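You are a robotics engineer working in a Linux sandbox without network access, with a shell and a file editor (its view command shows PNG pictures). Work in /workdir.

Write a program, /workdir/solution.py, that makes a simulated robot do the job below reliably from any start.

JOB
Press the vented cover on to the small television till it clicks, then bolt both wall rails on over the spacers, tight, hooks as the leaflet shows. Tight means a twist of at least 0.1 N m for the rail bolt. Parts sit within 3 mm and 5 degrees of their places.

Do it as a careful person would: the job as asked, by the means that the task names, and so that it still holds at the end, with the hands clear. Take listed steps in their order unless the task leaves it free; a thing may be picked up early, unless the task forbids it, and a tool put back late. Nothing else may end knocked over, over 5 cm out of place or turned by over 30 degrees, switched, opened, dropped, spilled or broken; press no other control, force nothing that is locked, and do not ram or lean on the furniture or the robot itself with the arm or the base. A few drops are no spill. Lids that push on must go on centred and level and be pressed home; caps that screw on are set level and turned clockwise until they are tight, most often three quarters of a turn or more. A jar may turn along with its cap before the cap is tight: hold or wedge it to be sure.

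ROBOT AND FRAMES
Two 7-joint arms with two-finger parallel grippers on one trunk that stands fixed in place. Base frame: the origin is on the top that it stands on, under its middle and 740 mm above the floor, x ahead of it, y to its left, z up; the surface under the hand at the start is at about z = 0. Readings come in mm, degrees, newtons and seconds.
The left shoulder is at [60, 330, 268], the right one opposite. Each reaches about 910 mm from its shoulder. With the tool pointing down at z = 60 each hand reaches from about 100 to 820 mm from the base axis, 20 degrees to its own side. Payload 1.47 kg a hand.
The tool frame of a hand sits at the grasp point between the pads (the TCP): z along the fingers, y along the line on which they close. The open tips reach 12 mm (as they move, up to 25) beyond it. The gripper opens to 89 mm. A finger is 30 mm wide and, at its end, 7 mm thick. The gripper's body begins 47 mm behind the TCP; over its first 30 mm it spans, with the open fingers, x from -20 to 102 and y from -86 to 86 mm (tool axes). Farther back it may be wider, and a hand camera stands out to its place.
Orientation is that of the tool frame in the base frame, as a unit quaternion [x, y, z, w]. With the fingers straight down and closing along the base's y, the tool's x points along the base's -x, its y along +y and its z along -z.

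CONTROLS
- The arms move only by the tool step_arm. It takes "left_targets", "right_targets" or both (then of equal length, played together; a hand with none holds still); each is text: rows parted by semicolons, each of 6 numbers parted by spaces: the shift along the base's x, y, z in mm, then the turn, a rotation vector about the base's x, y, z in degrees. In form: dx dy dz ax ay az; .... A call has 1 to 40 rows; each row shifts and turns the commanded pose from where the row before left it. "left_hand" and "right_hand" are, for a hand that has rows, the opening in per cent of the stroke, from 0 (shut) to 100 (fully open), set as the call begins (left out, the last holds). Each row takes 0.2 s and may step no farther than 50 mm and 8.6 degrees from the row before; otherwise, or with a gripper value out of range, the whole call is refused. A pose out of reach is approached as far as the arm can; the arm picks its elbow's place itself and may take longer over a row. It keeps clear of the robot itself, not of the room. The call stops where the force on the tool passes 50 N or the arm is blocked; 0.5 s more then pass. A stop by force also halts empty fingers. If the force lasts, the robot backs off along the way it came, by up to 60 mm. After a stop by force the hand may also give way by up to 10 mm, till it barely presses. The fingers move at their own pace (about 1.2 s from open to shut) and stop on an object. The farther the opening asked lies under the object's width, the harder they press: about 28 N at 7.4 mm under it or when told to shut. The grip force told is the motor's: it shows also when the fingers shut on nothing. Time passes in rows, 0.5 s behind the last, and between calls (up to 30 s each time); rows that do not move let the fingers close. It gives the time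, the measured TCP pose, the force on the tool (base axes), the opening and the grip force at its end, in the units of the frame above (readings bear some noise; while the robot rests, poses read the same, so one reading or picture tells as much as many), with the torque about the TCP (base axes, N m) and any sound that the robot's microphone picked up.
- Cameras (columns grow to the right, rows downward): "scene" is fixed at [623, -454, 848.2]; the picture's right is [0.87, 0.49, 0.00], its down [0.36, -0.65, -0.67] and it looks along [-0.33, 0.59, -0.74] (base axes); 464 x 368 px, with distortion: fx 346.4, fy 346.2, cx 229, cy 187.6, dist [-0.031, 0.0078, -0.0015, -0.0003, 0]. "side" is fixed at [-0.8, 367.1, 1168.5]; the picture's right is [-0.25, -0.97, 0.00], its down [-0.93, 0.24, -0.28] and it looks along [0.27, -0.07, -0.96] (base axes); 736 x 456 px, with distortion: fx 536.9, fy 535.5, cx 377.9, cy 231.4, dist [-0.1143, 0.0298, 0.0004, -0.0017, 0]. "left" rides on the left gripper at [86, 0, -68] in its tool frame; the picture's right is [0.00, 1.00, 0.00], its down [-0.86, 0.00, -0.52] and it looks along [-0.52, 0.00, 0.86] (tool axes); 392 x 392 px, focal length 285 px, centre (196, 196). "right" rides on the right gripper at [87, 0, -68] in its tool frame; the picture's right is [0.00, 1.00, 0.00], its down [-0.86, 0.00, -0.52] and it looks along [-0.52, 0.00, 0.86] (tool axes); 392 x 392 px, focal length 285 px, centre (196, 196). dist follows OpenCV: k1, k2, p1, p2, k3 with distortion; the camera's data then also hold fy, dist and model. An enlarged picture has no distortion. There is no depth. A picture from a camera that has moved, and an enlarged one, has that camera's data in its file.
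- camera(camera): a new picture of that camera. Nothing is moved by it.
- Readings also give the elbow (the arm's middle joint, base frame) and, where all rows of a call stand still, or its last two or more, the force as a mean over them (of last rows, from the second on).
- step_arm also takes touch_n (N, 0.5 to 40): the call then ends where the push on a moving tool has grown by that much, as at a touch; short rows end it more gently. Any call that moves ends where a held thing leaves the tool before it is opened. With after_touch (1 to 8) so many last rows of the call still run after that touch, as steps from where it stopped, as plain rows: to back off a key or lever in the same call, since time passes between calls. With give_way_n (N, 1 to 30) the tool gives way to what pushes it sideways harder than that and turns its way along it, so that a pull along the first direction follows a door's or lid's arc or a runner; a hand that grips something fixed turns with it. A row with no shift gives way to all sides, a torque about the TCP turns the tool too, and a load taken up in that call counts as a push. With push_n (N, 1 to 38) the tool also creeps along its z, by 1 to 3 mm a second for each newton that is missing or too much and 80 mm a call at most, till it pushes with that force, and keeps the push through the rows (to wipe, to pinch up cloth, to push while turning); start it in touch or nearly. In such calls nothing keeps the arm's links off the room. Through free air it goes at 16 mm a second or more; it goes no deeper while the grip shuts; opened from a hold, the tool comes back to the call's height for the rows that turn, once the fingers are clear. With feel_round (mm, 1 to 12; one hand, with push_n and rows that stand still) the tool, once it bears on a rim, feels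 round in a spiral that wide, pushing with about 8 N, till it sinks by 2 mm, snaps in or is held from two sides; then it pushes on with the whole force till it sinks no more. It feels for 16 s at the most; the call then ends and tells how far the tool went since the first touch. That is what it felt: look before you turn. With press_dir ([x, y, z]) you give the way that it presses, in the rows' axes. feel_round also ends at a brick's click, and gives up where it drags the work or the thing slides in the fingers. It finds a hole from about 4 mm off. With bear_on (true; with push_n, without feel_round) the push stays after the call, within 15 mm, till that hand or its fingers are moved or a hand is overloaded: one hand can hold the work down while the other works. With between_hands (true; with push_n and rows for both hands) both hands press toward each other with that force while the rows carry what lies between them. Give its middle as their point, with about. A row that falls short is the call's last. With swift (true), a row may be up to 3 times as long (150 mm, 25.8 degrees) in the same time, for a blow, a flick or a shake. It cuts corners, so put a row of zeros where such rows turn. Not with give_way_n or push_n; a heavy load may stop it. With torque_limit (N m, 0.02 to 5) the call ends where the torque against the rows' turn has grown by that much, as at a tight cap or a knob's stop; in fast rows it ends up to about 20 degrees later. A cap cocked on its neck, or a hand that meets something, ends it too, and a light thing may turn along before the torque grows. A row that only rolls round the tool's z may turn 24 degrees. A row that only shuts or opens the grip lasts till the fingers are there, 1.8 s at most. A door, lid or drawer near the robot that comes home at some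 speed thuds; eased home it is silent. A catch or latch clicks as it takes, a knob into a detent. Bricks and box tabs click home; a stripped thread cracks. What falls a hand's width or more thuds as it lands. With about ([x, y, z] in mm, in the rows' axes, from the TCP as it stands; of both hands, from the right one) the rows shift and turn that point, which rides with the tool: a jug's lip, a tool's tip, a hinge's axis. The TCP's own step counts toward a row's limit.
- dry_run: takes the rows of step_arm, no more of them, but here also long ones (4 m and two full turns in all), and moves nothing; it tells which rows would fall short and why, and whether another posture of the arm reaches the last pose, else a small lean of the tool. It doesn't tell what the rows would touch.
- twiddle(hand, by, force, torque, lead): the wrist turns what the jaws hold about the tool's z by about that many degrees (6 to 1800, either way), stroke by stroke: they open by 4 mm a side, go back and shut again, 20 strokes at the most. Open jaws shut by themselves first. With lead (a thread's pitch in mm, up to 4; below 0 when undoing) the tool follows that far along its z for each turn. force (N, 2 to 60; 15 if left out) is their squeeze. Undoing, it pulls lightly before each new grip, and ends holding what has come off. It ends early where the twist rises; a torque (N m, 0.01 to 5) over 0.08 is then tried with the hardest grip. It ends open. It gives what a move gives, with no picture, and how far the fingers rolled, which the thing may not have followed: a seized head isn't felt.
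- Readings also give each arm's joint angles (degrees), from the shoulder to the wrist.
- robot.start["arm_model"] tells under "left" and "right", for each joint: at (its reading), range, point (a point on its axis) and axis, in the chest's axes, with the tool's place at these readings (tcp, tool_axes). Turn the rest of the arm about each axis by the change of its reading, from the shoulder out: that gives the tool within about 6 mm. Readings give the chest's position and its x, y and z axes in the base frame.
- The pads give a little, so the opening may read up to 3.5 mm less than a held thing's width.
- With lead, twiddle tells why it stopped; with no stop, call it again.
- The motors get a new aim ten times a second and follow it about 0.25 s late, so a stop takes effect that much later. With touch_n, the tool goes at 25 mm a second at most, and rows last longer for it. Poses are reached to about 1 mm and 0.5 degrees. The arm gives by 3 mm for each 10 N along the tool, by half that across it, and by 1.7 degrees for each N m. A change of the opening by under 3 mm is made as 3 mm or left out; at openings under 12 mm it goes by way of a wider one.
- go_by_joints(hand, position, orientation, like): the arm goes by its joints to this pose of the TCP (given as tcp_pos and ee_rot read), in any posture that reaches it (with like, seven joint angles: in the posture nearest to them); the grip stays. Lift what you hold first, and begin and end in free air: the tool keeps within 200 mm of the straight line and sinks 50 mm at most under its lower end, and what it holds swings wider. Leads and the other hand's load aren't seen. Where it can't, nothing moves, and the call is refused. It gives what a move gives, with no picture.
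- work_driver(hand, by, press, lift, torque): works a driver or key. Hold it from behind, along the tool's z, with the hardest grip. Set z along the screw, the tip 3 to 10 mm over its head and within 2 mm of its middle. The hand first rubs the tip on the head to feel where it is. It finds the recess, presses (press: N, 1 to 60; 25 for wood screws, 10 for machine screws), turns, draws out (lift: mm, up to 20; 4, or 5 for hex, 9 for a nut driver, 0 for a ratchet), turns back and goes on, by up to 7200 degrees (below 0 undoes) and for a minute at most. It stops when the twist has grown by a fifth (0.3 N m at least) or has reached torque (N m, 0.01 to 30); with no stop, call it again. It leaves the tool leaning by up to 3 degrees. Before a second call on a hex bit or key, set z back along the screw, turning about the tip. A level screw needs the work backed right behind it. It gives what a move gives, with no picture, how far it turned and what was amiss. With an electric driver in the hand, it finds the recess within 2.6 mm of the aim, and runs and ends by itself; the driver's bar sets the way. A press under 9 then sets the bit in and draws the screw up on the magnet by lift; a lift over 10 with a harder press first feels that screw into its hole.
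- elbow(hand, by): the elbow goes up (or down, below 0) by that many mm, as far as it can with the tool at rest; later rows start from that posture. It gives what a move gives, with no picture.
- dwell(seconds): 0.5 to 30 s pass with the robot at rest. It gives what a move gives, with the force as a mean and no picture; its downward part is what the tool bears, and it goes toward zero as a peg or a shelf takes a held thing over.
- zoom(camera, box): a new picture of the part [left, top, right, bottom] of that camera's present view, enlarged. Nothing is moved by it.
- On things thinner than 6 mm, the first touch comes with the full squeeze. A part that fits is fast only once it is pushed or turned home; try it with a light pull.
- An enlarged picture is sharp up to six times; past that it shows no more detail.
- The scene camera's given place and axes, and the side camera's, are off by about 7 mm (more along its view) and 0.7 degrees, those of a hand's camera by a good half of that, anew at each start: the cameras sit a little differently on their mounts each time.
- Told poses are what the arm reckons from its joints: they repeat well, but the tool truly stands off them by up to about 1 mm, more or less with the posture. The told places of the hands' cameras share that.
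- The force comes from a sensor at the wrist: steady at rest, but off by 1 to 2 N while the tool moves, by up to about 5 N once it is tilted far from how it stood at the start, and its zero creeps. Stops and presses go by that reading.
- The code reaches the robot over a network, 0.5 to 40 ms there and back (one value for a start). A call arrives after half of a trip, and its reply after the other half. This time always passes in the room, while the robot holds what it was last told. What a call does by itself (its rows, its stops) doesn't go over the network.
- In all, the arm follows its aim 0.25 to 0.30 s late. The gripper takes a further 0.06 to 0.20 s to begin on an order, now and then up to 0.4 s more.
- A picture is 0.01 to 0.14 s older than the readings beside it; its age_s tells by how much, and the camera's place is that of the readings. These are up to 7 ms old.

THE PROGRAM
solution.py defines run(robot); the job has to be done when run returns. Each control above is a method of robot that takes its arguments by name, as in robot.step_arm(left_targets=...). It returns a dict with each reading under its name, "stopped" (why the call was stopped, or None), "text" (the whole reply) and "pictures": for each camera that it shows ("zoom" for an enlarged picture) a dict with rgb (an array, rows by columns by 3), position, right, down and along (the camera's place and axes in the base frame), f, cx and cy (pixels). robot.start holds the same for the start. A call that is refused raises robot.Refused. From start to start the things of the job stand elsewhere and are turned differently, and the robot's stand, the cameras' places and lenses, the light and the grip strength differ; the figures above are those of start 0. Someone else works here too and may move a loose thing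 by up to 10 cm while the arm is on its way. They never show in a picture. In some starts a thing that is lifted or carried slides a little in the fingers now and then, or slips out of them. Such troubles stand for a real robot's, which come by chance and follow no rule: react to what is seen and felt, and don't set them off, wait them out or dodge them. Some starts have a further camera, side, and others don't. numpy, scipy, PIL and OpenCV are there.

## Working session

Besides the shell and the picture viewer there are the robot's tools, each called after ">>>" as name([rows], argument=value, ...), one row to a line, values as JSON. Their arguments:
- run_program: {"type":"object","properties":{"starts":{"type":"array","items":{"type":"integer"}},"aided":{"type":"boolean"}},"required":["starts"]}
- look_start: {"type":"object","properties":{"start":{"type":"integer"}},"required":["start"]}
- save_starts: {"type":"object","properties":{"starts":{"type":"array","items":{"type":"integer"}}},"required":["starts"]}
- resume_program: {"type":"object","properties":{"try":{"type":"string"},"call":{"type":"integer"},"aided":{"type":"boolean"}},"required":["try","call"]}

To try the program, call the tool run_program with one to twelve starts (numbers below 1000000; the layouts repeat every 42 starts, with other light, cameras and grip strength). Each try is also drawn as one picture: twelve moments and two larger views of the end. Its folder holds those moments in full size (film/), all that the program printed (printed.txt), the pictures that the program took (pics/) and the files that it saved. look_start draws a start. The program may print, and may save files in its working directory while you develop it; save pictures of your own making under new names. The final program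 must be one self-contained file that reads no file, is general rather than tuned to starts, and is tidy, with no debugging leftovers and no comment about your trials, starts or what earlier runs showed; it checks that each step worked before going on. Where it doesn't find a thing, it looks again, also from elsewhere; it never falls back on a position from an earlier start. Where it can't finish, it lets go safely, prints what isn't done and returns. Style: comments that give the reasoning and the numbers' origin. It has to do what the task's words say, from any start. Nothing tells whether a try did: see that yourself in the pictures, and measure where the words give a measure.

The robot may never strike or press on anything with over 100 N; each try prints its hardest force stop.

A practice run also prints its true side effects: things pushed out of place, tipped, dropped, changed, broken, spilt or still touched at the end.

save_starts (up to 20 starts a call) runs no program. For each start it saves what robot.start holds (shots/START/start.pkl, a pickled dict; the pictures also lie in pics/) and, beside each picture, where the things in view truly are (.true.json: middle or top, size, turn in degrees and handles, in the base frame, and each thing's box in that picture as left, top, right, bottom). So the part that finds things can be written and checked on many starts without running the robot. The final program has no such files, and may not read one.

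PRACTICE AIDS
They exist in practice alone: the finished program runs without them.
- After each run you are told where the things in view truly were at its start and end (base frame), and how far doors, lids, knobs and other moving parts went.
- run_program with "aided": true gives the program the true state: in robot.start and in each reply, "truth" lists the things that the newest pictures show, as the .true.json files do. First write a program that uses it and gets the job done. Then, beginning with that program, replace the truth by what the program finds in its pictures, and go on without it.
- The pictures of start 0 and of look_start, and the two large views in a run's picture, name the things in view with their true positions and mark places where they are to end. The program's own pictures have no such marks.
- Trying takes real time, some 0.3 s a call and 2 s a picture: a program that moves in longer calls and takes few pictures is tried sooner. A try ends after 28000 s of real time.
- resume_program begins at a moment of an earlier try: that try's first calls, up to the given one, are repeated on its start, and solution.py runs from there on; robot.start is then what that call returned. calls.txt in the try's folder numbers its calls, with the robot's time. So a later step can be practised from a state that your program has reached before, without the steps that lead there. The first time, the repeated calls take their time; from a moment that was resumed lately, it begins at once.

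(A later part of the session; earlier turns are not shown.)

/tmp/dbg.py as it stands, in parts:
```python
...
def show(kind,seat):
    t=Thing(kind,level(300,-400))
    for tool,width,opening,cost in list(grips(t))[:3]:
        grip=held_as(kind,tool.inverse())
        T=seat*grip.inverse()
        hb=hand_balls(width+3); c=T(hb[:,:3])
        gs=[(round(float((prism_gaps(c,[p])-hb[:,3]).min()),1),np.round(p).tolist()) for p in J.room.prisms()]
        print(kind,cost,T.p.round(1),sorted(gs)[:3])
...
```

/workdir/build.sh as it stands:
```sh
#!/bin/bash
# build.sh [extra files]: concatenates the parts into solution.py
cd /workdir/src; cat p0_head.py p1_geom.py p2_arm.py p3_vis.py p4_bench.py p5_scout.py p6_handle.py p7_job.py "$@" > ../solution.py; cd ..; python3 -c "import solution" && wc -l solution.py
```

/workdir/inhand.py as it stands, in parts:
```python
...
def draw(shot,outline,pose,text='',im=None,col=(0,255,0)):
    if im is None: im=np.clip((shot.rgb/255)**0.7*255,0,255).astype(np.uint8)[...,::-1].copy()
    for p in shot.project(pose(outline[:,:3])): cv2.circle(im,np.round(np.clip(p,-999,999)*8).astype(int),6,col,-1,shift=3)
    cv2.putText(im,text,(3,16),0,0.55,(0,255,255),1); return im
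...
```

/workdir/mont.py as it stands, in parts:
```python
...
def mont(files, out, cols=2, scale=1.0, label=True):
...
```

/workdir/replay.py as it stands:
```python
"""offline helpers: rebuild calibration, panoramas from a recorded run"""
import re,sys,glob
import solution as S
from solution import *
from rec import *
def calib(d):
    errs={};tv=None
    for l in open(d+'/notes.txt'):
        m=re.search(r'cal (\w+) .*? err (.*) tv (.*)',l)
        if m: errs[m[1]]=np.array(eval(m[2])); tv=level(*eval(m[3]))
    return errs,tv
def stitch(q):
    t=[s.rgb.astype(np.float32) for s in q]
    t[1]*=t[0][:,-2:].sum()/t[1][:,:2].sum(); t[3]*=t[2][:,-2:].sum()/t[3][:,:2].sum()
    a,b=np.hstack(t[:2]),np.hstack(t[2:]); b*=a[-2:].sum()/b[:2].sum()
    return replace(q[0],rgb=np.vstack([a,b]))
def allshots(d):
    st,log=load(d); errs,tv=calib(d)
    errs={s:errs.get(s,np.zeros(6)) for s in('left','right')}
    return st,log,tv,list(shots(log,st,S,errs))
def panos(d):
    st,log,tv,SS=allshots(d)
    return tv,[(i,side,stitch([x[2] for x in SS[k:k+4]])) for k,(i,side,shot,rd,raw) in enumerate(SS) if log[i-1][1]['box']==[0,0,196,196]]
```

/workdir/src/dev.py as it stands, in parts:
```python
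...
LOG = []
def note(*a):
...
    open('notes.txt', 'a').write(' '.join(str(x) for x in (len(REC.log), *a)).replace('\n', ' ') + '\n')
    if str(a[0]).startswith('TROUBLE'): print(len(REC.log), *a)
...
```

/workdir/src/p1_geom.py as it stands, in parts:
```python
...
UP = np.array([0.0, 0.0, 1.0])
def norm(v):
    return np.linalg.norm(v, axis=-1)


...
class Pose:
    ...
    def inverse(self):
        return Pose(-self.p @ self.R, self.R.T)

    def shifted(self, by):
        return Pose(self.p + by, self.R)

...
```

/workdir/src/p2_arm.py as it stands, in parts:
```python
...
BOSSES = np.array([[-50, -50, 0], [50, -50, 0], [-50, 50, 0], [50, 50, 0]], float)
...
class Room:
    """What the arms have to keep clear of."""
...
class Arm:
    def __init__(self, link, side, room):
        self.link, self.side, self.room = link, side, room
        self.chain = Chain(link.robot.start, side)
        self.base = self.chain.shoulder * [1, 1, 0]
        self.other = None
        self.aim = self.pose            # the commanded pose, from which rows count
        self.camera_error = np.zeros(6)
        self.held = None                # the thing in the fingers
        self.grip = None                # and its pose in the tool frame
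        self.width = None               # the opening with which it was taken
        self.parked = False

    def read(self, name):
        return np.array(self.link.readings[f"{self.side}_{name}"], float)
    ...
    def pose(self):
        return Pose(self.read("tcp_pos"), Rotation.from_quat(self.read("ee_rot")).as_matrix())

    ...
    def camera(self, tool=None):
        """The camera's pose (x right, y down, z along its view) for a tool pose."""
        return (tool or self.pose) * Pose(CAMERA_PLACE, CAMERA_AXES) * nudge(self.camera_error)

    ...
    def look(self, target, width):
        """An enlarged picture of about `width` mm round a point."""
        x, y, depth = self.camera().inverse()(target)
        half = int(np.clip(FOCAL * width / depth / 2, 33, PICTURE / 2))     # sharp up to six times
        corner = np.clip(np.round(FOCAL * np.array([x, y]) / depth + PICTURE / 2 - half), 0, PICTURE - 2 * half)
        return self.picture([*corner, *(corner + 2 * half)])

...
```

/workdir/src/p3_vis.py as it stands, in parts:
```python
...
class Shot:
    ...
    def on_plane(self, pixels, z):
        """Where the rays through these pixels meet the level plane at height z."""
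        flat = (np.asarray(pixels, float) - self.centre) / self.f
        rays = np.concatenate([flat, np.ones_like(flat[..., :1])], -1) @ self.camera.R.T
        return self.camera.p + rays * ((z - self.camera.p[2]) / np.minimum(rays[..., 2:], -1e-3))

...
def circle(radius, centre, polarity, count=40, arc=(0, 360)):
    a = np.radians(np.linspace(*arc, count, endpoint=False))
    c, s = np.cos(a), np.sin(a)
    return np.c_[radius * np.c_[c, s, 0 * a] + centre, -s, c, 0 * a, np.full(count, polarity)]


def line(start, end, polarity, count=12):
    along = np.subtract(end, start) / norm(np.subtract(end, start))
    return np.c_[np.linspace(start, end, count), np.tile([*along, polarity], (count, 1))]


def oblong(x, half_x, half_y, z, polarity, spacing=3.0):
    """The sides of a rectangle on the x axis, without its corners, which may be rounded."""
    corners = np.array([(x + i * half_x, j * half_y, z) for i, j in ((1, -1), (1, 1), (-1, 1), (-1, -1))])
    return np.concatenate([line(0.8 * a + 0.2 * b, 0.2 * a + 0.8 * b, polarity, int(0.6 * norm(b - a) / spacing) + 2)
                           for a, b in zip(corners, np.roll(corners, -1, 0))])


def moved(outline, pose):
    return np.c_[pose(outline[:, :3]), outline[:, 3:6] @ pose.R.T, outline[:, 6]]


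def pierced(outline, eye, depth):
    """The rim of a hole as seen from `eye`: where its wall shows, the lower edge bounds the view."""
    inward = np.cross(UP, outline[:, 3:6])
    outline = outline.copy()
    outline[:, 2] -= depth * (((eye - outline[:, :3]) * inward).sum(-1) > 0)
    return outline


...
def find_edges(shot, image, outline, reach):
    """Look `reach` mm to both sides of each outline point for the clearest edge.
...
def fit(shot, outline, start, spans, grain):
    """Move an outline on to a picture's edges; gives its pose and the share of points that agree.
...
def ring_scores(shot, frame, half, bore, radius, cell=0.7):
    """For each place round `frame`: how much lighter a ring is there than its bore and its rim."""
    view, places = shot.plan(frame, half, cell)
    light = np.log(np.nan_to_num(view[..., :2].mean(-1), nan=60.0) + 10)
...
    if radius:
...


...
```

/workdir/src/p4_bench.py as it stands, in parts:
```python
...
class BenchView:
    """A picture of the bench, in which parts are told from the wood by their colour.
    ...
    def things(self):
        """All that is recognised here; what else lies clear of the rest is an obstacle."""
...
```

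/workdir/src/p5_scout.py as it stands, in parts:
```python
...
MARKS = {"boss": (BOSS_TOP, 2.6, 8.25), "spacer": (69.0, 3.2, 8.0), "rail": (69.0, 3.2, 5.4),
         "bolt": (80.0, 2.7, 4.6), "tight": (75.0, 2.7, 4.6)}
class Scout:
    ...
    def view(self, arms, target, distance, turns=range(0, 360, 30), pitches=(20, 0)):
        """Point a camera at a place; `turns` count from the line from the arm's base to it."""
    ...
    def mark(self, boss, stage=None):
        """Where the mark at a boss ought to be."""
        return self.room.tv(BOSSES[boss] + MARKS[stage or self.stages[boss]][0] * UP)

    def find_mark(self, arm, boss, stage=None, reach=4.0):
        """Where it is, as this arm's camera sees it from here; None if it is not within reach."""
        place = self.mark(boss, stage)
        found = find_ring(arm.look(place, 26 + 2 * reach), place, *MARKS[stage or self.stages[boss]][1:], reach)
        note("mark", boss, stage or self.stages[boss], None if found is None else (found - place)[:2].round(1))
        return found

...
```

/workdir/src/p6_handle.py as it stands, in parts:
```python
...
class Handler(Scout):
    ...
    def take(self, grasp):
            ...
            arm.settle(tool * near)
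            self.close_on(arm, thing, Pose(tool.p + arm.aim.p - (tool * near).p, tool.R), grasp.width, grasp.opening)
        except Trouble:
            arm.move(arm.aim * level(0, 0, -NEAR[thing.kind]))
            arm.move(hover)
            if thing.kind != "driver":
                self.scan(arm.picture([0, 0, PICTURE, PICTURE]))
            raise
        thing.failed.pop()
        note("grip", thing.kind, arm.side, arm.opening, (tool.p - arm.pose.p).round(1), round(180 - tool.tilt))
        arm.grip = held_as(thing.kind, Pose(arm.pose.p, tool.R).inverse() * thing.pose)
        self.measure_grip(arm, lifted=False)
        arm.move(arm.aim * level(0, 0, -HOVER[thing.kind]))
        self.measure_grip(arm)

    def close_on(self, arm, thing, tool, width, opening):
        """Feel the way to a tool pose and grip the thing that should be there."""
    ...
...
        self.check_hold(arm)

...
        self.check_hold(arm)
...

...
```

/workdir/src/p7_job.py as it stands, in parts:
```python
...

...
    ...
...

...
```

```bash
        slid = norm(change(outline[:, :3]) - outline[:, :3]).mean() > 3 * grain
        if agreement > 0.5 and (slid or not lifted and kind not in ("cover", "rail")):
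            arm.grip = pad * change * pad.inverse() * arm.grip
        peek(arm)

    def bring(self, arm, seat):
        """Carry what an arm holds to over its seat; gives the pose that it is to have there."""
        # The grasp was chosen to leave room at the seat; do not give it up for a millimetre.
        seat, q, cost = self.plan_seat(arm, arm.held, arm.grip, arm.width, seat, clearance=4)
        if np.isinf(cost):
            raise Trouble(f"the {arm.held.kind} cannot be brought to its place")
        self.go(arm, q)
        self.measure_grip(arm)
        return seat

    def hold_at(self, arm, seat, height, within=0.4):
        arm.settle((seat * arm.grip.inverse()).shifted(height * UP), within)
        self.check_hold(arm)

    def lower(self, arm, seat, stride, force):
        """Lower the held part till it touches; gives how far over its seat it still is."""
        arm.rise(seat.p[2] - arm.load.p[2] - 1.5, stride=stride, touch_n=force)
        self.check_hold(arm)
        return arm.load.p[2] - seat.p[2]

    def let_go(self, arm, pose, opening, height):
        """Leave the held thing at `pose` and draw the hand straight up; gives where the hand was."""
        tool = arm.pose
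        arm.held.pose, arm.held = pose, None
        arm.set_opening(opening)
        arm.rise(height, stride=20)
        arm.aim = arm.pose
        return tool

    def put_back(self, arm):
        """Set the held thing down where it was taken from."""
        thing = arm.held
        home = thing.pose
        # A round part may be turned any way; the way the hand came to it is known to have room.
        options = [home * level(0, 0, 0, yaw) for yaw in (range(0, 360, 15) if thing.kind in ("spacer", "bolt") else [0])]
        opening = arm.width + 12
        q, costs = self.plan_approach(arm, thing, *stack([option * arm.grip.inverse() for option in options]), opening)
        if np.isinf(costs.min()):
            raise Trouble(f"the {thing.kind} cannot be put back")
        home = options[costs.argmin()]
        self.go(arm, q[costs.argmin()])
        self.measure_grip(arm)
        if thing.kind == "driver":
            self.sheathe(arm, home)
        else:
            self.hold_at(arm, home, 20, within=2)
            self.lower(arm, home, 2, 3)
        self.let_go(arm, home, opening, NEAR[thing.kind] + 20)

    def sheathe(self, arm, home):
        """Put the driver's bit into the hole in its block, which is 4.8 mm in radius and 64 deep."""
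        mouth = home([0, 0, 64])
        for reach in (5, 50):
            hole = find_ring(arm.look(mouth, 30 + 2 * reach), mouth, 4.8, None, reach)
            note("hole", None if hole is None else (hole - mouth).round(1))
            if hole is not None:
                break
        else:
            raise Trouble("the hole in the driver's block was not found")
        home.p += hole - mouth
        self.hold_at(arm, home, 70, within=0.6)
        if self.lower(arm, home, 4, 5) > 55:
            arm.press(5, feel_round=4)
            self.lower(arm, home, 4, 8)
        note("home", arm.load.p[2] - home.p[2])
        if arm.load.p[2] - home.p[2] > 6:
            raise Trouble("the driver does not go into its block")


E
cat > src/p7_job.py <<'E'
# -------------------------------------------------------------------------------------- the job

# Height of each part's underside in its place; a bolt first rests on its thread, 5 mm short of tight.
SEAT = {"cover": 36.5, "spacer": BOSS_TOP, "rail": 69.0, "bolt": 54.0}
ATTEMPTS = 8


class Shifted(Trouble):
    """The set is not where it was measured."""


class Job(Handler):
    def seat(self, kind, *bosses):
        return self.room.tv * Pose(BOSSES[list(bosses)].mean(0) + SEAT[kind] * UP)

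    def sight(self, arm, boss, reach=4.0):
        """The level shift from where the mark at a boss ought to be to where this camera sees it.

        The arm's errors differ with its posture, so each place is measured from right over it.
        """
        place = self.find_mark(arm, boss, reach=reach)
        if place is None:
            raise Shifted("the television is not where it was")
        return place - self.mark(boss)

    def fit_cover(self):
        seat = self.seat("cover", 0, 1, 2, 3)
        arm = self.fetch("cover", [seat])
        self.bring(arm, seat)
        self.hold_at(arm, seat, 14)
        height = self.lower(arm, seat, 2, 6)
        note("cover touch", round(height, 1))
        if height > 2.5:    # it rests on the bosses, which then stand 4.5 mm proud
            arm.press(8, feel_round=4)
        # Push fits take up to 24 N.
        heard = arm.press(10)["text"] + arm.press(30)["text"]
        note("cover", round(arm.load.p[2] - seat.p[2], 1), "snap" in heard, arm.read("ft_force"))
        self.check_hold(arm)
        if "snap" not in heard and "click" not in heard:
            arm.rise(10, stride=3)
            arm.aim = arm.pose
            if not arm.rise(10, stride=1, touch_n=8)["stopped"]:    # it came along with a light pull
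                raise Shifted("the cover did not snap on")
        arm.held.fitted = True
        self.let_go(arm, seat, arm.width + 14, 60)

    def fit_spacer(self, boss):
        arm = self.fetch("spacer", [self.seat("spacer", boss)])
        seat = self.bring(arm, self.seat("spacer", boss))
        seat = seat.shifted(self.sight(arm, boss))
        self.hold_at(arm, seat, 12)
        height = self.lower(arm, seat, 1, 3)
        note("spacer touch", round(height, 1))
        if height > 2:      # on the rim of its well in the cover, which is 4.5 mm deep
            arm.press(6, feel_round=3)
            self.check_hold(arm)
            note("spacer felt", round(arm.load.p[2] - seat.p[2], 1))
            if arm.load.p[2] - seat.p[2] > 2.5:
                raise Trouble("the spacer does not go into its well")
        thing, width, thing.fitted = arm.held, arm.width, True
        tool = self.let_go(arm, seat, 26, 40)
        top = self.find_mark(arm, boss, "spacer")
        if top is None or norm((top - seat.p)[:2]) > 1.5:
            self.take_again(arm, thing, tool, width, 26)
            raise Trouble("the spacer does not sit in its well")
        self.stages[boss] = "spacer"

    def take_again(self, arm, thing, tool, width, opening):
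        """Grip a part again that has just been let go of."""
        home = thing.pose
        self.close_on(arm, thing, tool, width, opening)

    def fit_rail(self, *bosses):
        seat = self.seat("rail", *bosses)
        arm = self.fetch("rail", [seat])
        self.bring(arm, seat)
        # Held 45 mm aside, the rail leaves the spacer under the camera in view.
        aside = seat.R[:, 1] * 45 * np.sign(seat.inverse()(arm.base)[1])
        self.hold_at(arm, seat.shifted(aside), OVER_SEAT["rail"], within=2)
        aim = seat.shifted(self.sight(arm, min(bosses, key=lambda b: norm(self.mark(b) - arm.camera().p))))
        self.hold_at(arm, aim, OVER_SEAT["rail"], within=2)
        self.hold_at(arm, aim, 14)
        thing, width = arm.held, arm.width
        for _ in range(4):
            height = self.lower(arm, aim, 1, 3)
            note("rail touch", round(height, 1))
            thing.fitted = True
            tool = self.let_go(arm, seat, 42, 90)
            error = self.rail_error(arm, bosses)
            # The slots leave a bolt 3 mm of play along the rail and 0.7 mm across it.
            if error and abs(error.p[0]) < 1.4 and abs(error.p[1]) + abs(error.R[1, 0]) * 50 < 0.7:
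                for boss in bosses:
                    self.stages[boss] = "rail"
                return
            arm.move(tool.shifted(20 * UP))
            self.take_again(arm, thing, tool, width, 42)
            if error is None:
                raise Shifted("the rail's slots are not over the spacers")
            aim = level(*arm.load.p[:2], seat.p[2], arm.load.yaw) * error.inverse()
            arm.rise(4, stride=2)
            self.hold_at(arm, aim, 4, within=0.25)
        raise Trouble("the rail does not stay in its place")

    def rail_error(self, arm, bosses):
        """A rail's pose as counted from the bores of its two spacers, or None where they do not show."""
        frame, offsets = self.seat("rail", *bosses), []
        for boss in bosses:
            place = self.mark(boss, "rail")
            shot, start = arm.look(place, 36), Pose(place, frame.R)
            bore = find_ring(shot, place, *MARKS["rail"][1:], 4.0)
            outline = pierced(oblong(0, 6, 3.7, 2, 1, 0.6), start.inverse()(shot.camera.p), 2)
            slot, agreement = fit(shot, outline, start, [5, 2.5, 0, 0, 0, 0], 0.5)
            note("slot", boss, None if bore is None else ((bore - place) @ frame.R)[:2].round(1), ((slot.p - place) @ frame.R)[:2].round(1), round(agreement, 2))
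            if bore is None or agreement < 0.5:
                return None
            offsets.append((slot.p - bore) @ frame.R)
        ends = BOSSES[list(bosses)] * [1, 0, 0]
        return match(ends, ends + offsets)

    def fit_bolt(self, boss):
        arm = self.fetch("bolt", [self.seat("bolt", boss)])
        seat = self.bring(arm, self.seat("bolt", boss))
        seat = seat.shifted(self.sight(arm, boss))
        self.hold_at(arm, seat, 21)
        height = self.lower(arm, seat, 1, 2.5)
        note("bolt touch", round(height, 1))
        if height > 3:      # on the rail's floor at 17 mm, on the spacer at 15, or jammed in its bore
            arm.press(4, feel_round=3)
            self.check_hold(arm)
            note("bolt felt", round(arm.load.p[2] - seat.p[2], 1))
            if arm.load.p[2] - seat.p[2] > 5:
                raise Trouble("the bolt does not go into its hole")
        # Opened by 3 mm, the fingers are still 1 mm clear of the rail's walls.
        arm.held.fitted = True
        self.let_go(arm, seat, 14, 40)
        head = self.find_mark(arm, boss, "bolt")
        if head is None:
            raise Trouble("the bolt is not in its hole")
        self.stages[boss] = "bolt"

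    def tighten(self, boss):
        heads = [self.room.tv * Pose(place + MARKS["bolt"][0] * UP) for place in BOSSES]
        arm = self.fetch("driver", heads)
        head = self.bring(arm, heads[boss])
        head = head.shifted(self.sight(arm, boss, reach=12))
        self.hold_at(arm, head, 6, within=0.7)
        # The driver's clutch clicks when the bolt is tight. Its bit is then 2.7 mm in the head.
        reply = self.link("work_driver", hand=arm.side, by=3600, press=12, lift=4)
        arm.aim = arm.pose
        depth = MARKS["tight"][0] - arm.load.p[2]
        note("drive", round(head.tilt, 1), round(depth, 1), (arm.load.p - head.p)[:2].round(1), arm.read("wrist_torque"), [l for l in reply["text"].split("\n") if l.startswith(("heard", "stopped"))])
        arm.look(head.p, 150)
        arm.move(arm.aim * level(0, 0, -7), stride=0.7)     # eased out: a jerk can drag the set along
        arm.rise(OVER_SEAT["driver"], stride=10)
        arm.aim = arm.pose
        arm.look(head.p, 150)
        self.check_hold(arm)
        if "click" not in reply["text"] or depth < 0.5:
            raise Trouble("the bolt was not driven home")
        self.stages[boss] = "tight"

    def put_driver_back(self):
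        for arm in self.arms:
            if arm.held:
                self.put_back(arm)

    def persist(self, step, *arguments):
        """Try a step till it works, with a fresh look or a fresh grip after each failure."""
        for attempt in range(ATTEMPTS):
            try:
                return step(*arguments)
            except Trouble as trouble:
                reason = trouble
                note("TROUBLE", step.__name__, arguments, trouble)
                peek(None)
            with suppress(Trouble):
                self.back_off()
            with suppress(Trouble):
                if isinstance(reason, Shifted):
                    self.find_tv_again()
        raise reason

    def back_off(self):
        """Draw the hands up from the work."""
        for arm in self.arms:
            lowest = arm.load.p[2] if arm.held else arm.pose.p[2] - 25
            if lowest < 110:
                arm.rise(8, stride=2)
                arm.rise(110 - lowest, stride=15)
                arm.aim = arm.pose
            self.check_hold(arm)

    def prepare(self):
        for arm in self.arms:       # clear of the driver and the leaflet, wherever they are
            arm.rise(max(1.0, 330 - arm.pose.p[2]))
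        self.find_tv()
        for arm in self.arms:
            self.calibrate(arm)
        self.survey(lambda: all(len(self.loose(kind)) >= count for kind, count in NEEDED.items()))
        self.room.surveyed = True

    def run(self):
        steps = [("find the television and the parts", self.prepare), ("press the cover on", self.fit_cover)]
        steps += [(f"set spacer {i + 1}", self.fit_spacer, i) for i in range(4)]
        steps += [("lay the left rail", self.fit_rail, 2, 3), ("lay the right rail", self.fit_rail, 0, 1)]
        steps += [(f"put in bolt {i + 1}", self.fit_bolt, i) for i in range(4)]
        steps += [(f"tighten bolt {i + 1}", self.tighten, i) for i in range(4)]
        steps += [("put the driver back", self.put_driver_back)]
        try:
            while steps:
                self.persist(*steps[0][1:])
                steps.pop(0)
            print("Done: the cover is on and both rails are bolted tight.")
        except Trouble as trouble:
            print(f"Stopped, as {trouble}. Not done:", ", ".join(name for name, *_ in steps))
        for arm in self.arms:
            if arm.held:
                with suppress(Trouble):
                    self.put_back(arm)
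            with suppress(Trouble):
                arm.park()


def run(robot):
    Job(robot).run()
E
python3 - <<'E'
def sub(f,a,b):
    s=open(f).read(); assert s.count(a)==1,(f,a,s.count(a)); open(f,'w').write(s.replace(a,b))
sub('/workdir/src/p0_head.py','from dataclasses','from contextlib import suppress\nfrom dataclasses')
f='/workdir/src/p3_vis.py'
sub(f,'''    r = radii(cell * np.ceil((radius + 3) / cell), cell)
    ring = mean_over(light, (r > bore + 0.6) & (r < radius - 0.6))
    inner, outer = mean_over(light, r < bore - 0.6), mean_over(light, (r > radius + 0.6) & (r < radius + 3))
    return np.minimum(ring - inner, 2 * (ring - outer)), places
''','''    r = radii(cell * np.ceil(((radius or bore) + 3) / cell), cell)
    ring = mean_over(light, (r > bore + 0.5) & (r < (radius or bore + 3) - 0.5))
    scores = ring - mean_over(light, r < bore - 0.5)
    if radius:
        scores = np.minimum(scores, 2 * (ring - mean_over(light, (r > radius + 0.5) & (r < radius + 3))))
    return scores, places


def find_ring(shot, place, bore, radius, reach):
    """The exact middle of a light ring near a place, or None. Without `radius` it is a mere hole."""
    scores, places = ring_scores(shot, Pose(place), reach + 12, bore, radius, 0.35)
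    scores[norm(places - place) > reach] = -1
    # A bolt's recess is no circle, so there the rim of its head is measured.
    outline = circle(radius, 0, 1) if radius and radius < 5 else circle(bore, 0, -1)
    pose, agreement = fit(shot, outline, Pose(places.reshape(-1, 3)[scores.argmax()]), [1.5, 1.5, 0, 0, 0, 0], 0.5)
    note("  ring", round(agreement, 2), round(scores.max(), 2))
    return pose.p if agreement > 0.5 and scores.max() > 0.1 else None
''')
sub(f,'''def find_square(scores, places, yaws):
    """The best set of four scores 100 mm apart, as the bosses are; gives its frame and mean score."""''','''def find_square(maps, places, yaws):
    """The best four scores, one from each map, that lie as the bosses do; gives their frame and mean."""''')
sub(f,'''    scores = ndimage.maximum_filter(np.clip(scores, 0, 0.6), 3) + 0.05 * scores
''','''    maps = [ndimage.maximum_filter(np.clip(scores, 0, 0.6), 3) + 0.05 * scores for scores in maps]
''')
sub(f,'''for offset in offsets) / 4''','''for scores, offset in zip(maps, offsets)) / 4''')
sub('/workdir/src/p1_geom.py','''def turn_between(''','''def match(points, places):
    """The level pose that takes points as near as can be to their places."""
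    a, b = points @ [1, 1j, 0], places @ [1, 1j, 0]
    turn = np.angle(np.vdot(a - a.mean(), b - b.mean()))
    shift = b.mean() - a.mean() * np.exp(1j * turn)
    return level(shift.real, shift.imag, 0, np.degrees(turn))


def turn_between(''')
sub('/workdir/src/p4_bench.py','''def rail_slots(polarity):
    return np.concatenate([oblong(x, half, 3.7, 1.5, polarity) for x, half in ((-50, 6), (0, 20), (50, 6))])''','''def rail_slots(polarity, z):
    return np.concatenate([oblong(x, half, 3.7, z, polarity, half / 4) for x, half in ((-50, 6), (0, 20), (50, 6))])''')
sub('/workdir/src/p4_bench.py','rail_slots(-1)','rail_slots(-1, 1.5)')
f='/workdir/src/dev.py'
sub(f,"t['centre'], t['yaw'], t.get('tilt')","t['centre'], t.get('yaw'), t.get('tilt')")
sub(f,"    open('notes.txt', 'a')","    if 'REC' not in globals(): return LOG.append(a)\n    open('notes.txt', 'a')")
sub(f,"def note(*a):","LOG = []\ndef note(*a):")
sub('/workdir/build.sh','p4_bench.py "$@"','p4_bench.py p5_scout.py p6_handle.py p7_job.py "$@"')
E
./build.sh dev.py; cat surv.py | head -40
```

```text
1796 solution.py
import solution as S, glob,re,pickle,os
from solution import *
from rec import *
def stitch(q):
    t=[s.rgb.astype(np.float32) for s in q]
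    t[1]*=t[0][:,-2:].sum()/t[1][:,:2].sum(); t[3]*=t[2][:,-2:].sum()/t[3][:,:2].sum()
    a,b=np.hstack(t[:2]),np.hstack(t[2:]); b*=a[-2:].sum()/b[:2].sum()
    q[0].rgb=np.vstack([a,b]); return q[0]
def panos(d):
    st,log=load(d); txt=open(d+'/printed.txt').read(); errs={}
    for side in('right','left'):
        m=re.search(side+r' \d+ \[(.*?)\] \[(.*?)\] (\S+)',txt); errs[side]=np.array(m[1].split(),float); tv=level(*np.array(m[2].split(),float)[:2],0,float(m[3]))
    SS=list(shots(log,st,S,errs)); out=[]
    for k,(i,side,shot,rd,raw) in enumerate(SS):
        if log[i-1][1]['box']==[0,0,196,196]: out.append((side,stitch([x[2] for x in SS[k:k+4]]),rd))
    return st,tv,out
```

```bash
cd /workdir && cat > sub.py <<'E'
def sub(f,a,b):
    f='/workdir/src/'+f; s=open(f).read(); assert s.count(a)==1,(f,a,s.count(a)); open(f,'w').write(s.replace(a,b))
E
python3 - <<'E'
from sub import sub
sub('p7_job.py','''    def take_again(self, arm, thing, tool, width, opening):
        """Grip a part again that has just been let go of."""
        home = thing.pose
        self.close_on(arm, thing, tool, width, opening)

''','')
sub('p7_job.py','self.take_again(arm, thing, tool, width, 26)','self.close_on(arm, thing, tool, width, 26)')
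sub('p7_job.py','self.take_again(arm, thing, tool, width, 42)','self.close_on(arm, thing, tool, width, 42)')
sub('p6_handle.py','''        thing = arm.held
        home = thing.pose
''','''        thing, home = arm.held, arm.home
''')
sub('p6_handle.py','''        thing.failed.pop()
''','''        thing.failed.pop()
        arm.home = thing.pose
''')
sub('p2_arm.py','''        self.parked = False

    def read(''','''        self.home = None                # and where it was taken from
        self.parked = False

    def read(''')
E
./build.sh dev.py && cat > /tmp/t1.py <<'E'
import sys; sys.path.insert(0,'/workdir')
from replay import *
import time
# offline check of the changed fit on recorded pictures: bench measurements and rings
for d in sorted(glob.glob('/workdir/runs/016_*'))[:4]:
    st,log,tv,SS=allshots(d); SH={x[0]:x for x in SS}; room=Room(); room.tv=tv; room.surveyed=True
    t0=time.time(); out=[]
    for i,side,shot in panos(d)[1]:
        out+= [(t.kind,t.pose.p[:2].round().tolist()) for t in BenchView(shot,room).things() if t.kind in('cover','rail')]
    print(d[-3:],out,round(time.time()-t0,1))
    for l in open(d+'/notes.txt'):
        w=l.split()
        if w[1]=='bore':
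            shot=SH[int(w[0])][2]; res=[]
            for st_,(h,a,b) in MARKS.items():
                c=shot.on_plane([196,196],h); k=norm(tv(BOSSES)-c*[1,1,0]).argmin(); place=tv(BOSSES[k]+h*UP)
                if norm(place-c)<5 and st_ in('boss','spacer','rail'):
                    S.LOG.clear(); f=find_ring(shot,place,a,b,4.0); res.append((st_,None if f is None else (f-place)[:2].round(1).tolist(),*S.LOG[0][1:]))
            if d.endswith('100'): print(l.strip(),[(r[0],r[1],float(r[2]),round(float(r[3]),2)) for r in res])
E
python3 /tmp/t1.py
```

```text
1792 solution.py
100 [('cover', [216.0, 483.0]), ('rail', [330.0, -248.0]), ('rail', [292.0, -156.0])] 4.4
101 bore [ 0.1 -0.4  0. ] 1.0 0.96 [('boss', [0.1, -0.4], 1.0, 1.34)]
106 bore [ 0.5 -0.3  0. ] 1.0 0.45 [('spacer', [0.6, -0.7], 1.0, 1.43), ('rail', [0.6, -0.6], 1.0, 0.29)]
123 bore [ 0.2 -0.2  0. ] 1.0 0.24 [('boss', [0.2, -0.2], 1.0, 0.16)]
131 bore [0.4 0.5 0. ] 1.0 0.52 [('spacer', [0.6, 0.2], 1.0, 0.9), ('rail', [0.6, 0.2], 1.0, 0.26)]
147 bore [ 0.1 -0.1  0. ] 1.0 0.21 [('boss', [0.1, -0.1], 1.0, 0.13)]
154 bore [-0.5  0.1  0. ] 0.97 0.56 [('spacer', [-0.5, 0.0], 0.97, 0.92), ('rail', [-0.5, 0.0], 0.97, 0.31)]
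173 bore [ 0.  -0.1  0. ] 1.0 0.22 [('boss', [0.0, -0.1], 1.0, 0.16)]
181 bore [ 0.6 -0.6  0. ] 1.0 0.49 [('spacer', [0.6, -0.7], 1.0, 0.92), ('rail', [0.6, -0.7], 1.0, 0.25)]
199 bore [ 0.4 -0.9  0. ] 0.45 0.24 [('boss', [-4.9, -1.6], 0.75, 0.23), ('spacer', None, 0.5, 0.17), ('rail', None, 0.4, 0.24)]
204 bore [-0.5  0.2  0. ] 0.82 0.5 [('spacer', [-0.5, 0.2], 0.85, 0.17), ('rail', [-0.5, 0.2], 0.82, 0.54)]
205 bore [ 0.7 -0.4  0. ] 0.75 0.84 [('boss', [-0.4, -0.3], 0.75, 0.81), ('spacer', [0.7, -0.4], 0.75, 0.53), ('rail', [0.7, -0.4], 0.75, 0.93)]
221 bore [0.4 0.1 0. ] 0.6 0.17 [('boss', [-5.1, -0.0], 0.7, 0.17), ('spacer', [0.4, 0.1], 0.6, 0.11), ('rail', [0.4, 0.1], 0.6, 0.19)]
226 bore [ 0.2 -0.4  0. ] 0.88 0.39 [('spacer', [0.2, -0.4], 0.88, 0.18), ('rail', [0.2, -0.4], 0.88, 0.41)]
227 bore [0.7 0.  0. ] 0.78 0.75 [('boss', [-0.5, 0.0], 0.75, 0.72), ('spacer', [0.7, 0.0], 0.78, 0.48), ('rail', [0.7, 0.0], 0.78, 0.84)]
251 bore [ 0.8 -1.1  0. ] 0.8 0.2 [('spacer', None, 0.12, 0.04), ('rail', [0.8, -1.1], 0.8, 0.18)]
276 bore [0.7 3.9 0. ] 0.03 0.21 [('spacer', None, 0.12, 0.2), ('rail', None, 0.12, 0.21)]
302 bore [ 0.  -2.2  0. ] 0.47 0.37 [('spacer', None, 0.5, 0.16), ('rail', [0.3, -1.0], 0.72, 0.4)]
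330 bore [ 0.9 -1.8  0. ] 0.75 0.31 [('spacer', None, 0.35, 0.24), ('rail', [0.9, -1.8], 0.75, 0.31)]
101 [('cover', [171.0, 480.0]), ('rail', [278.0, -228.0]), ('rail', [285.0, -301.0])] 4.0
102 [('cover', [269.0, 366.0]), ('rail', [117.0, -547.0]), ('rail', [152.0, -162.0])] 6.0
103 [('cover', [242.0, 527.0]), ('rail', [254.0, -181.0]), ('rail', [379.0, -246.0]), ('cover', [244.0, 528.0]), ('rail', [254.0, -180.0]), ('rail', [379.0, -245.0])] 7.6
```

```bash
cd /workdir && python3 rec.py runs/016_start100 5 0.8 "[101,123,147,173,106,251,276,302,330,336]"
```

```text
9
```

View /workdir/v/a.png

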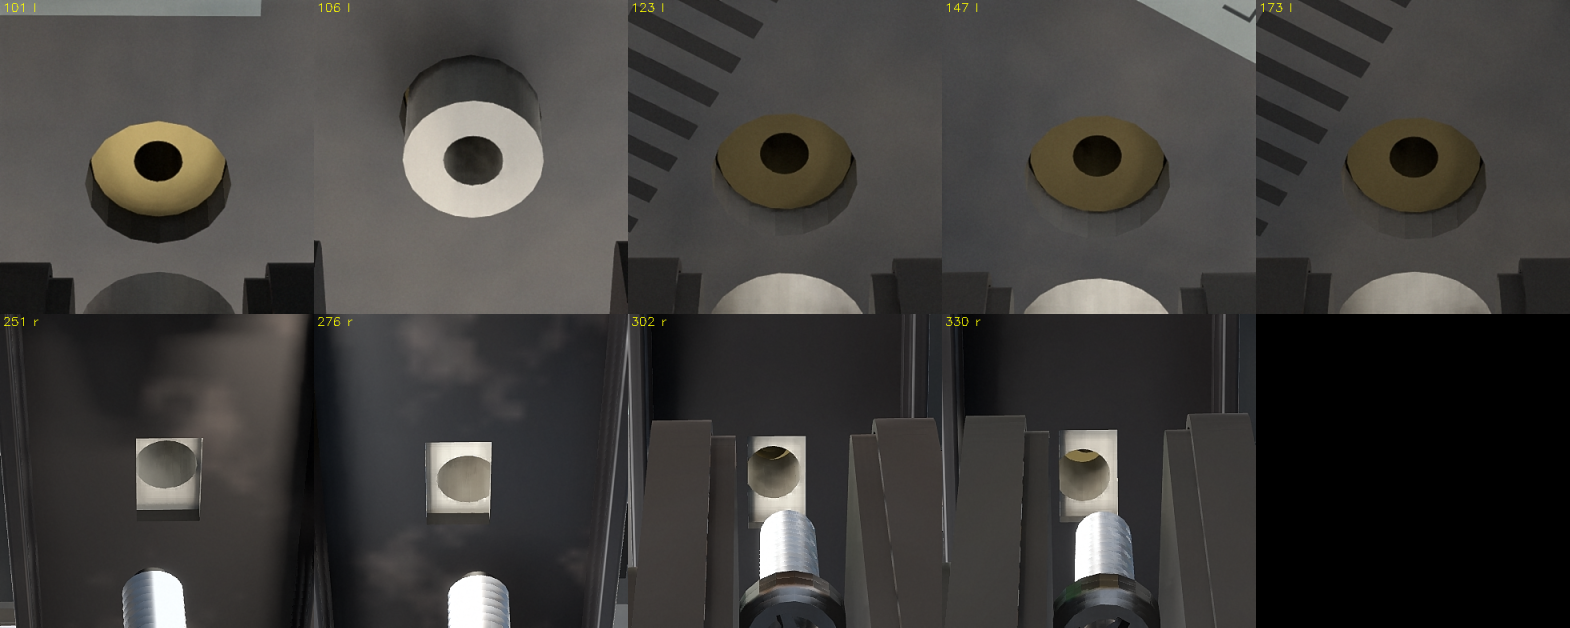

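```bash
cd /workdir && python3 - <<'E'
from sub import sub
sub('p3_vis.py','''    light = np.log(np.nan_to_num(view[..., :2].mean(-1), nan=60.0) + 10)
''','''    light = np.log(np.nan_to_num(view @ [1, 1, -1], nan=60.0).clip(0) + 10)    # brass counts as light
''')
sub('p3_vis.py','''def find_square(''','''def find_slot(shot, start):
    """The middles of a rail's slot and of the faint bore of the spacer under it, or None."""
    rim = pierced(oblong(0, 6, 3.7, 2, 1, 0.6), start.inverse()(shot.camera.p), 2)
    slot, slot_agrees = fit(shot, rim, start, [6, 4, 0, 0, 0, 0], 0.6)
    # The slot is hardly wider than the bore, of which only the two ends are sure to show.
    ends = np.r_[circle(3.2, 0, -1, 14, (-50, 57)), circle(3.2, 0, -1, 14, (130, 237))]
    bore, bore_agrees = fit(shot, ends, slot, [3.6, 1.6, 0, 0, 0, 0], 0.4)
    note("  slot", round(slot_agrees, 2), round(bore_agrees, 2), ((slot.p - bore.p) @ start.R)[:2].round(1))
    return (slot.p, bore.p) if slot_agrees > 0.55 and bore_agrees > 0.4 else None


def find_square(''')
sub('p5_scout.py','''        place = self.mark(boss, stage)
        found = find_ring(arm.look(place, 26 + 2 * reach), place, *MARKS[stage or self.stages[boss]][1:], reach)
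        note("mark", boss, stage or self.stages[boss], None if found is None else (found - place)[:2].round(1))
''','''        stage = stage or self.stages[boss]
        place = self.mark(boss, stage)
        shot = arm.look(place, 26 + 2 * reach)
        if stage == "rail":
            found = (find_slot(shot, Pose(place, self.room.tv.R)) or (None, None))[1]
        else:
            found = find_ring(shot, place, *MARKS[stage][1:], reach)
        note("mark", boss, stage, None if found is None else (found - place)[:2].round(1))
''')
sub('p7_job.py','''        frame, offsets = self.seat("rail", *bosses), []
        for boss in bosses:
            place = self.mark(boss, "rail")
            shot, start = arm.look(place, 36), Pose(place, frame.R)
            bore = find_ring(shot, place, *MARKS["rail"][1:], 4.0)
            outline = pierced(oblong(0, 6, 3.7, 2, 1, 0.6), start.inverse()(shot.camera.p), 2)
            slot, agreement = fit(shot, outline, start, [5, 2.5, 0, 0, 0, 0], 0.5)
            note("slot", boss, None if bore is None else ((bore - place) @ frame.R)[:2].round(1), ((slot.p - place) @ frame.R)[:2].round(1), round(agreement, 2))
            if bore is None or agreement < 0.5:
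                return None
            offsets.append((slot.p - bore) @ frame.R)
''','''        offsets = []
        for boss in bosses:
            place = Pose(self.mark(boss, "rail"), self.room.tv.R)
            found = find_slot(arm.look(place.p, 36), place)
            if not found:
                return None
            offsets.append(np.subtract(*found) @ place.R)
''')
E
./build.sh dev.py && cat > /tmp/t1.py <<'E'
import sys; sys.path.insert(0,'/workdir')
from replay import *
from inhand import draw
from mont import mont
ims=[];B=[]
for d in sorted(glob.glob('/workdir/runs/016_*')):
    st,log,tv,SS=allshots(d); SH={x[0]:x for x in SS}; rails=0; last=''
    for l in open(d+'/notes.txt'):
        w=l.split()
        if w[1] in('rail','spacer','bolt') or w[1]=='grip': last=' '.join(w[1:3])
        if w[1]=='bore':
            shot=SH[int(w[0])][2]
            st_={'rail touch':'rail','grip bolt':'rail','grip spacer':'boss','spacer touch':'spacer','spacer felt':'spacer'}.get(last)
            if not st_: continue
            h,a,b=MARKS[st_]; c=shot.on_plane([196,196],h); k=norm(tv(BOSSES)-c*[1,1,0]).argmin(); place=tv(BOSSES[k]+h*UP); S.LOG.clear()
            if st_=='rail':
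                f=find_slot(shot,Pose(place,tv.R)); sa,ba=S.LOG[0][1:3]
                im=draw(shot,oblong(0,6,3.7,2,1,1),Pose(f[0] if f else place,tv.R),f'{d[-3:]} {w[0]} {sa} {ba}')
                if f: draw(shot,circle(3.2,0,0,16),Pose(f[1]),'',im,(0,0,255))
                ims.append((min(sa,ba),im[70:322,70:322] if 0 else im))
            else:
                f=find_ring(shot,place,a,b,4.0); B.append((st_,float(S.LOG[0][1]),round(float(S.LOG[0][2]),2),None if f is None else round(float(norm(f-place)),1)))
for k in('boss','spacer'): print(k,sorted([b[1:] for b in B if b[0]==k],key=lambda b:b[1])[:6],max(b[3] or 9 for b in B if b[0]==k))
print([round(a,2) for a,_ in sorted(ims,key=lambda a:a[0])])
mont([im for _,im in sorted(ims,key=lambda a:a[0])[:10]],'/workdir/v/a.png',5,0.8)
E
python3 /tmp/t1.py
```

```text
1804 solution.py
boss [(1.0, 0.24, 0.3), (1.0, 0.35, 0.2), (1.0, 0.39, 0.4), (1.0, 0.4, 0.2), (1.0, 0.42, 0.1), (1.0, 0.45, 0.3)] 0.9
spacer [(0.95, 0.83, 0.2), (1.0, 0.86, 0.7), (0.85, 0.87, 0.6), (0.97, 0.87, 0.8), (1.0, 0.88, 0.9), (0.97, 0.89, 0.5)] 1.4
[0.5, 0.74, 0.76, 0.78, 0.78, 0.78, 0.78, 0.79, 0.8, 0.8, 0.8, 0.8, 0.8, 0.8, 0.82, 0.85, 0.85, 0.89, 0.93, 0.93, 0.96, 1.0, 1.0, 1.0, 1.0]
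```

View /workdir/v/a.png

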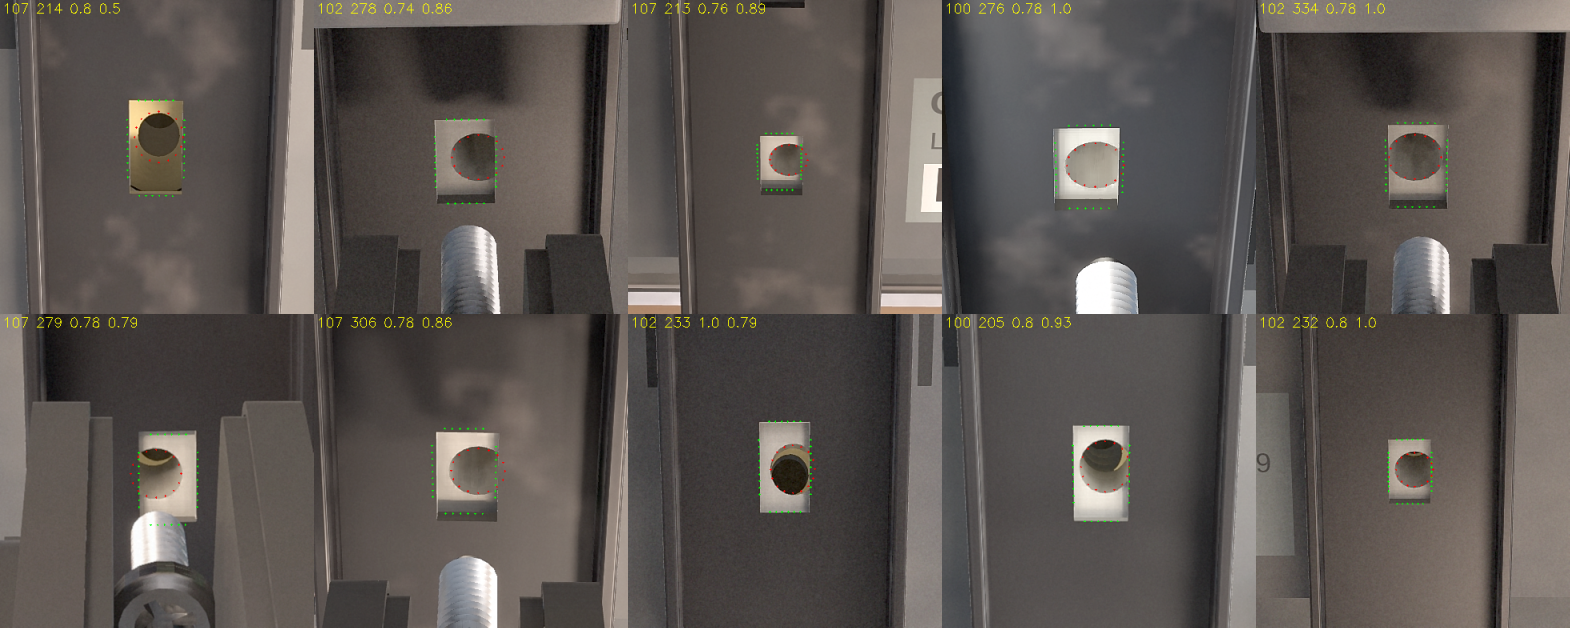

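```bash
cd /workdir && cat > /tmp/t2.py <<'E'
import sys; sys.path.insert(0,'/workdir')
from replay import *
for d in sorted(glob.glob('/workdir/runs/016_*')):
    st,log,tv,SS=allshots(d); SH={x[0]:x for x in SS}; last=''
    for l in open(d+'/notes.txt'):
        w=l.split()
        if w[1] in('rail','spacer','bolt') or w[1]=='grip': last=' '.join(w[1:3])
        if w[1]=='bore' and last in('rail touch','grip bolt') and not d.endswith('107'):
            shot=SH[int(w[0])][2]; h=69; c=shot.on_plane([196,196],h); k=norm(tv(BOSSES)-c*[1,1,0]).argmin(); place=Pose(tv(BOSSES[k]+h*UP),tv.R)
            f=find_slot(shot,place); P=Pose(f[0],tv.R); eye=P.inverse()(shot.camera.p); out=[]
            im=cv2.GaussianBlur(shot.rgb,(0,0),1)
            for a,b in (([6,-2,2],[6,2,2]),([-6,2,2],[-6,-2,2]),([3,3.7,2],[-3,3.7,2]),([-3,-3.7,2],[3,-3.7,2])):
                o=pierced(line(a,b,1,9),eye,2)
                if abs(a[1])>3: o=pierced(np.r_[line(np.multiply(a,[1.5,1,1]),np.multiply(a,[1.2,1,1]),1,4),line(np.multiply(b,[1.2,1,1]),np.multiply(b,[1.5,1,1]),1,4)],eye,2)
                px,n,ok=find_edges(shot,im,moved(o,P),1.2)
                q=P.inverse()(shot.on_plane(px,69+o[0,2])); out.append(np.median(q[:,0 if abs(a[0])==6 else 1]))
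            print(d[-3:],w[0],'len %.2f wid %.2f'%(out[0]-out[1],out[2]-out[3]),'angle',round(np.degrees(np.arctan2(eye[0],eye[2]))))
E
python3 /tmp/t2.py
```

```text
100 204 len 12.04 wid 6.57 angle 36
100 205 len 12.46 wid 7.34 angle 11
100 226 len 12.11 wid 7.31 angle 36
100 227 len 12.50 wid 7.34 angle 11
100 251 len 11.95 wid 7.33 angle 40
100 276 len 12.01 wid 6.67 angle -40
100 302 len 11.83 wid 6.39 angle -21
100 330 len 11.26 wid 6.48 angle -21
102 207 len 11.91 wid 7.27 angle 29
102 208 len 12.25 wid 7.29 angle 5
102 232 len 12.00 wid 7.15 angle 24
102 233 len 12.13 wid 7.36 angle -2
102 250 len 12.00 wid 7.14 angle 31
102 278 len 11.98 wid 6.67 angle 32
102 305 len 11.99 wid 6.75 angle 32
102 334 len 12.00 wid 6.83 angle 32
106 231 len 12.01 wid 6.87 angle 35
106 232 len 12.41 wid 7.33 angle 10
```

```bash
cd /workdir && python3 - <<'E'
from sub import sub
sub('p3_vis.py','oblong(0, 6, 3.7, 2, 1, 0.6)','oblong(0, 6, 3.5, 2, 1, 0.6)')
sub('p4_bench.py','oblong(x, half, 3.7, z','oblong(x, half, 3.5, z')
sub('p7_job.py','''            # The slots leave a bolt 3 mm of play along the rail and 0.7 mm across it.
            if error and abs(error.p[0]) < 1.4 and abs(error.p[1]) + abs(error.R[1, 0]) * 50 < 0.7:''','''            # The bolts will pull the rail into line, but along it their slots leave 3 mm of play.
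            note("rail error", error and (error.p[:2].round(1), round(error.yaw, 2)))
            if error and abs(error.p[0]) < 1.4 and abs(error.p[1]) + abs(error.R[1, 0]) * 50 < 1.1:''')
sub('p7_job.py','''        seat = seat.shifted(self.sight(arm, boss))
        self.hold_at(arm, seat, 21)
        height = self.lower(arm, seat, 1, 2.5)
        note("bolt touch", round(height, 1))
        if height > 3:      # on the rail's floor at 17 mm, on the spacer at 15, or jammed in its bore
''','''        place = Pose(self.mark(boss), self.room.tv.R)
        found = find_slot(arm.look(place.p, 36), place)
        if not found:
            raise Shifted("the slot for the bolt is not where it was")
        slot, bore = found
        seat = seat.shifted(bore - place.p)
        # The slot is only 1 mm wider than the bolt: go in at its middle and draw the rail into line.
        self.hold_at(arm, seat.shifted(0.7 * ((slot - bore) @ place.R[:, 1]) * place.R[:, 1]), 21)
        height = self.lower(arm, seat, 1, 2.5)
        note("bolt touch", round(height, 1), (bore - place.p)[:2].round(1))
        if 3 < height < 16:     # on the spacer; the rail's floor would stop it at 17
            self.hold_at(arm, seat, height + 0.5, within=0.3)
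            height = self.lower(arm, seat, 1, 2.5)
            note("bolt touch 2", round(height, 1))
        if height > 3:
''')
E
./build.sh dev.py && python3 /tmp/t1.py | tail -1
```

```text
1815 solution.py
[0.5, 0.7, 0.72, 0.74, 0.74, 0.76, 0.78, 0.78, 0.78, 0.79, 0.79, 0.8, 0.8, 0.82, 0.83, 0.83, 0.87, 0.93, 0.93, 0.93, 0.93, 0.93, 1.0, 1.0, 1.0]
```

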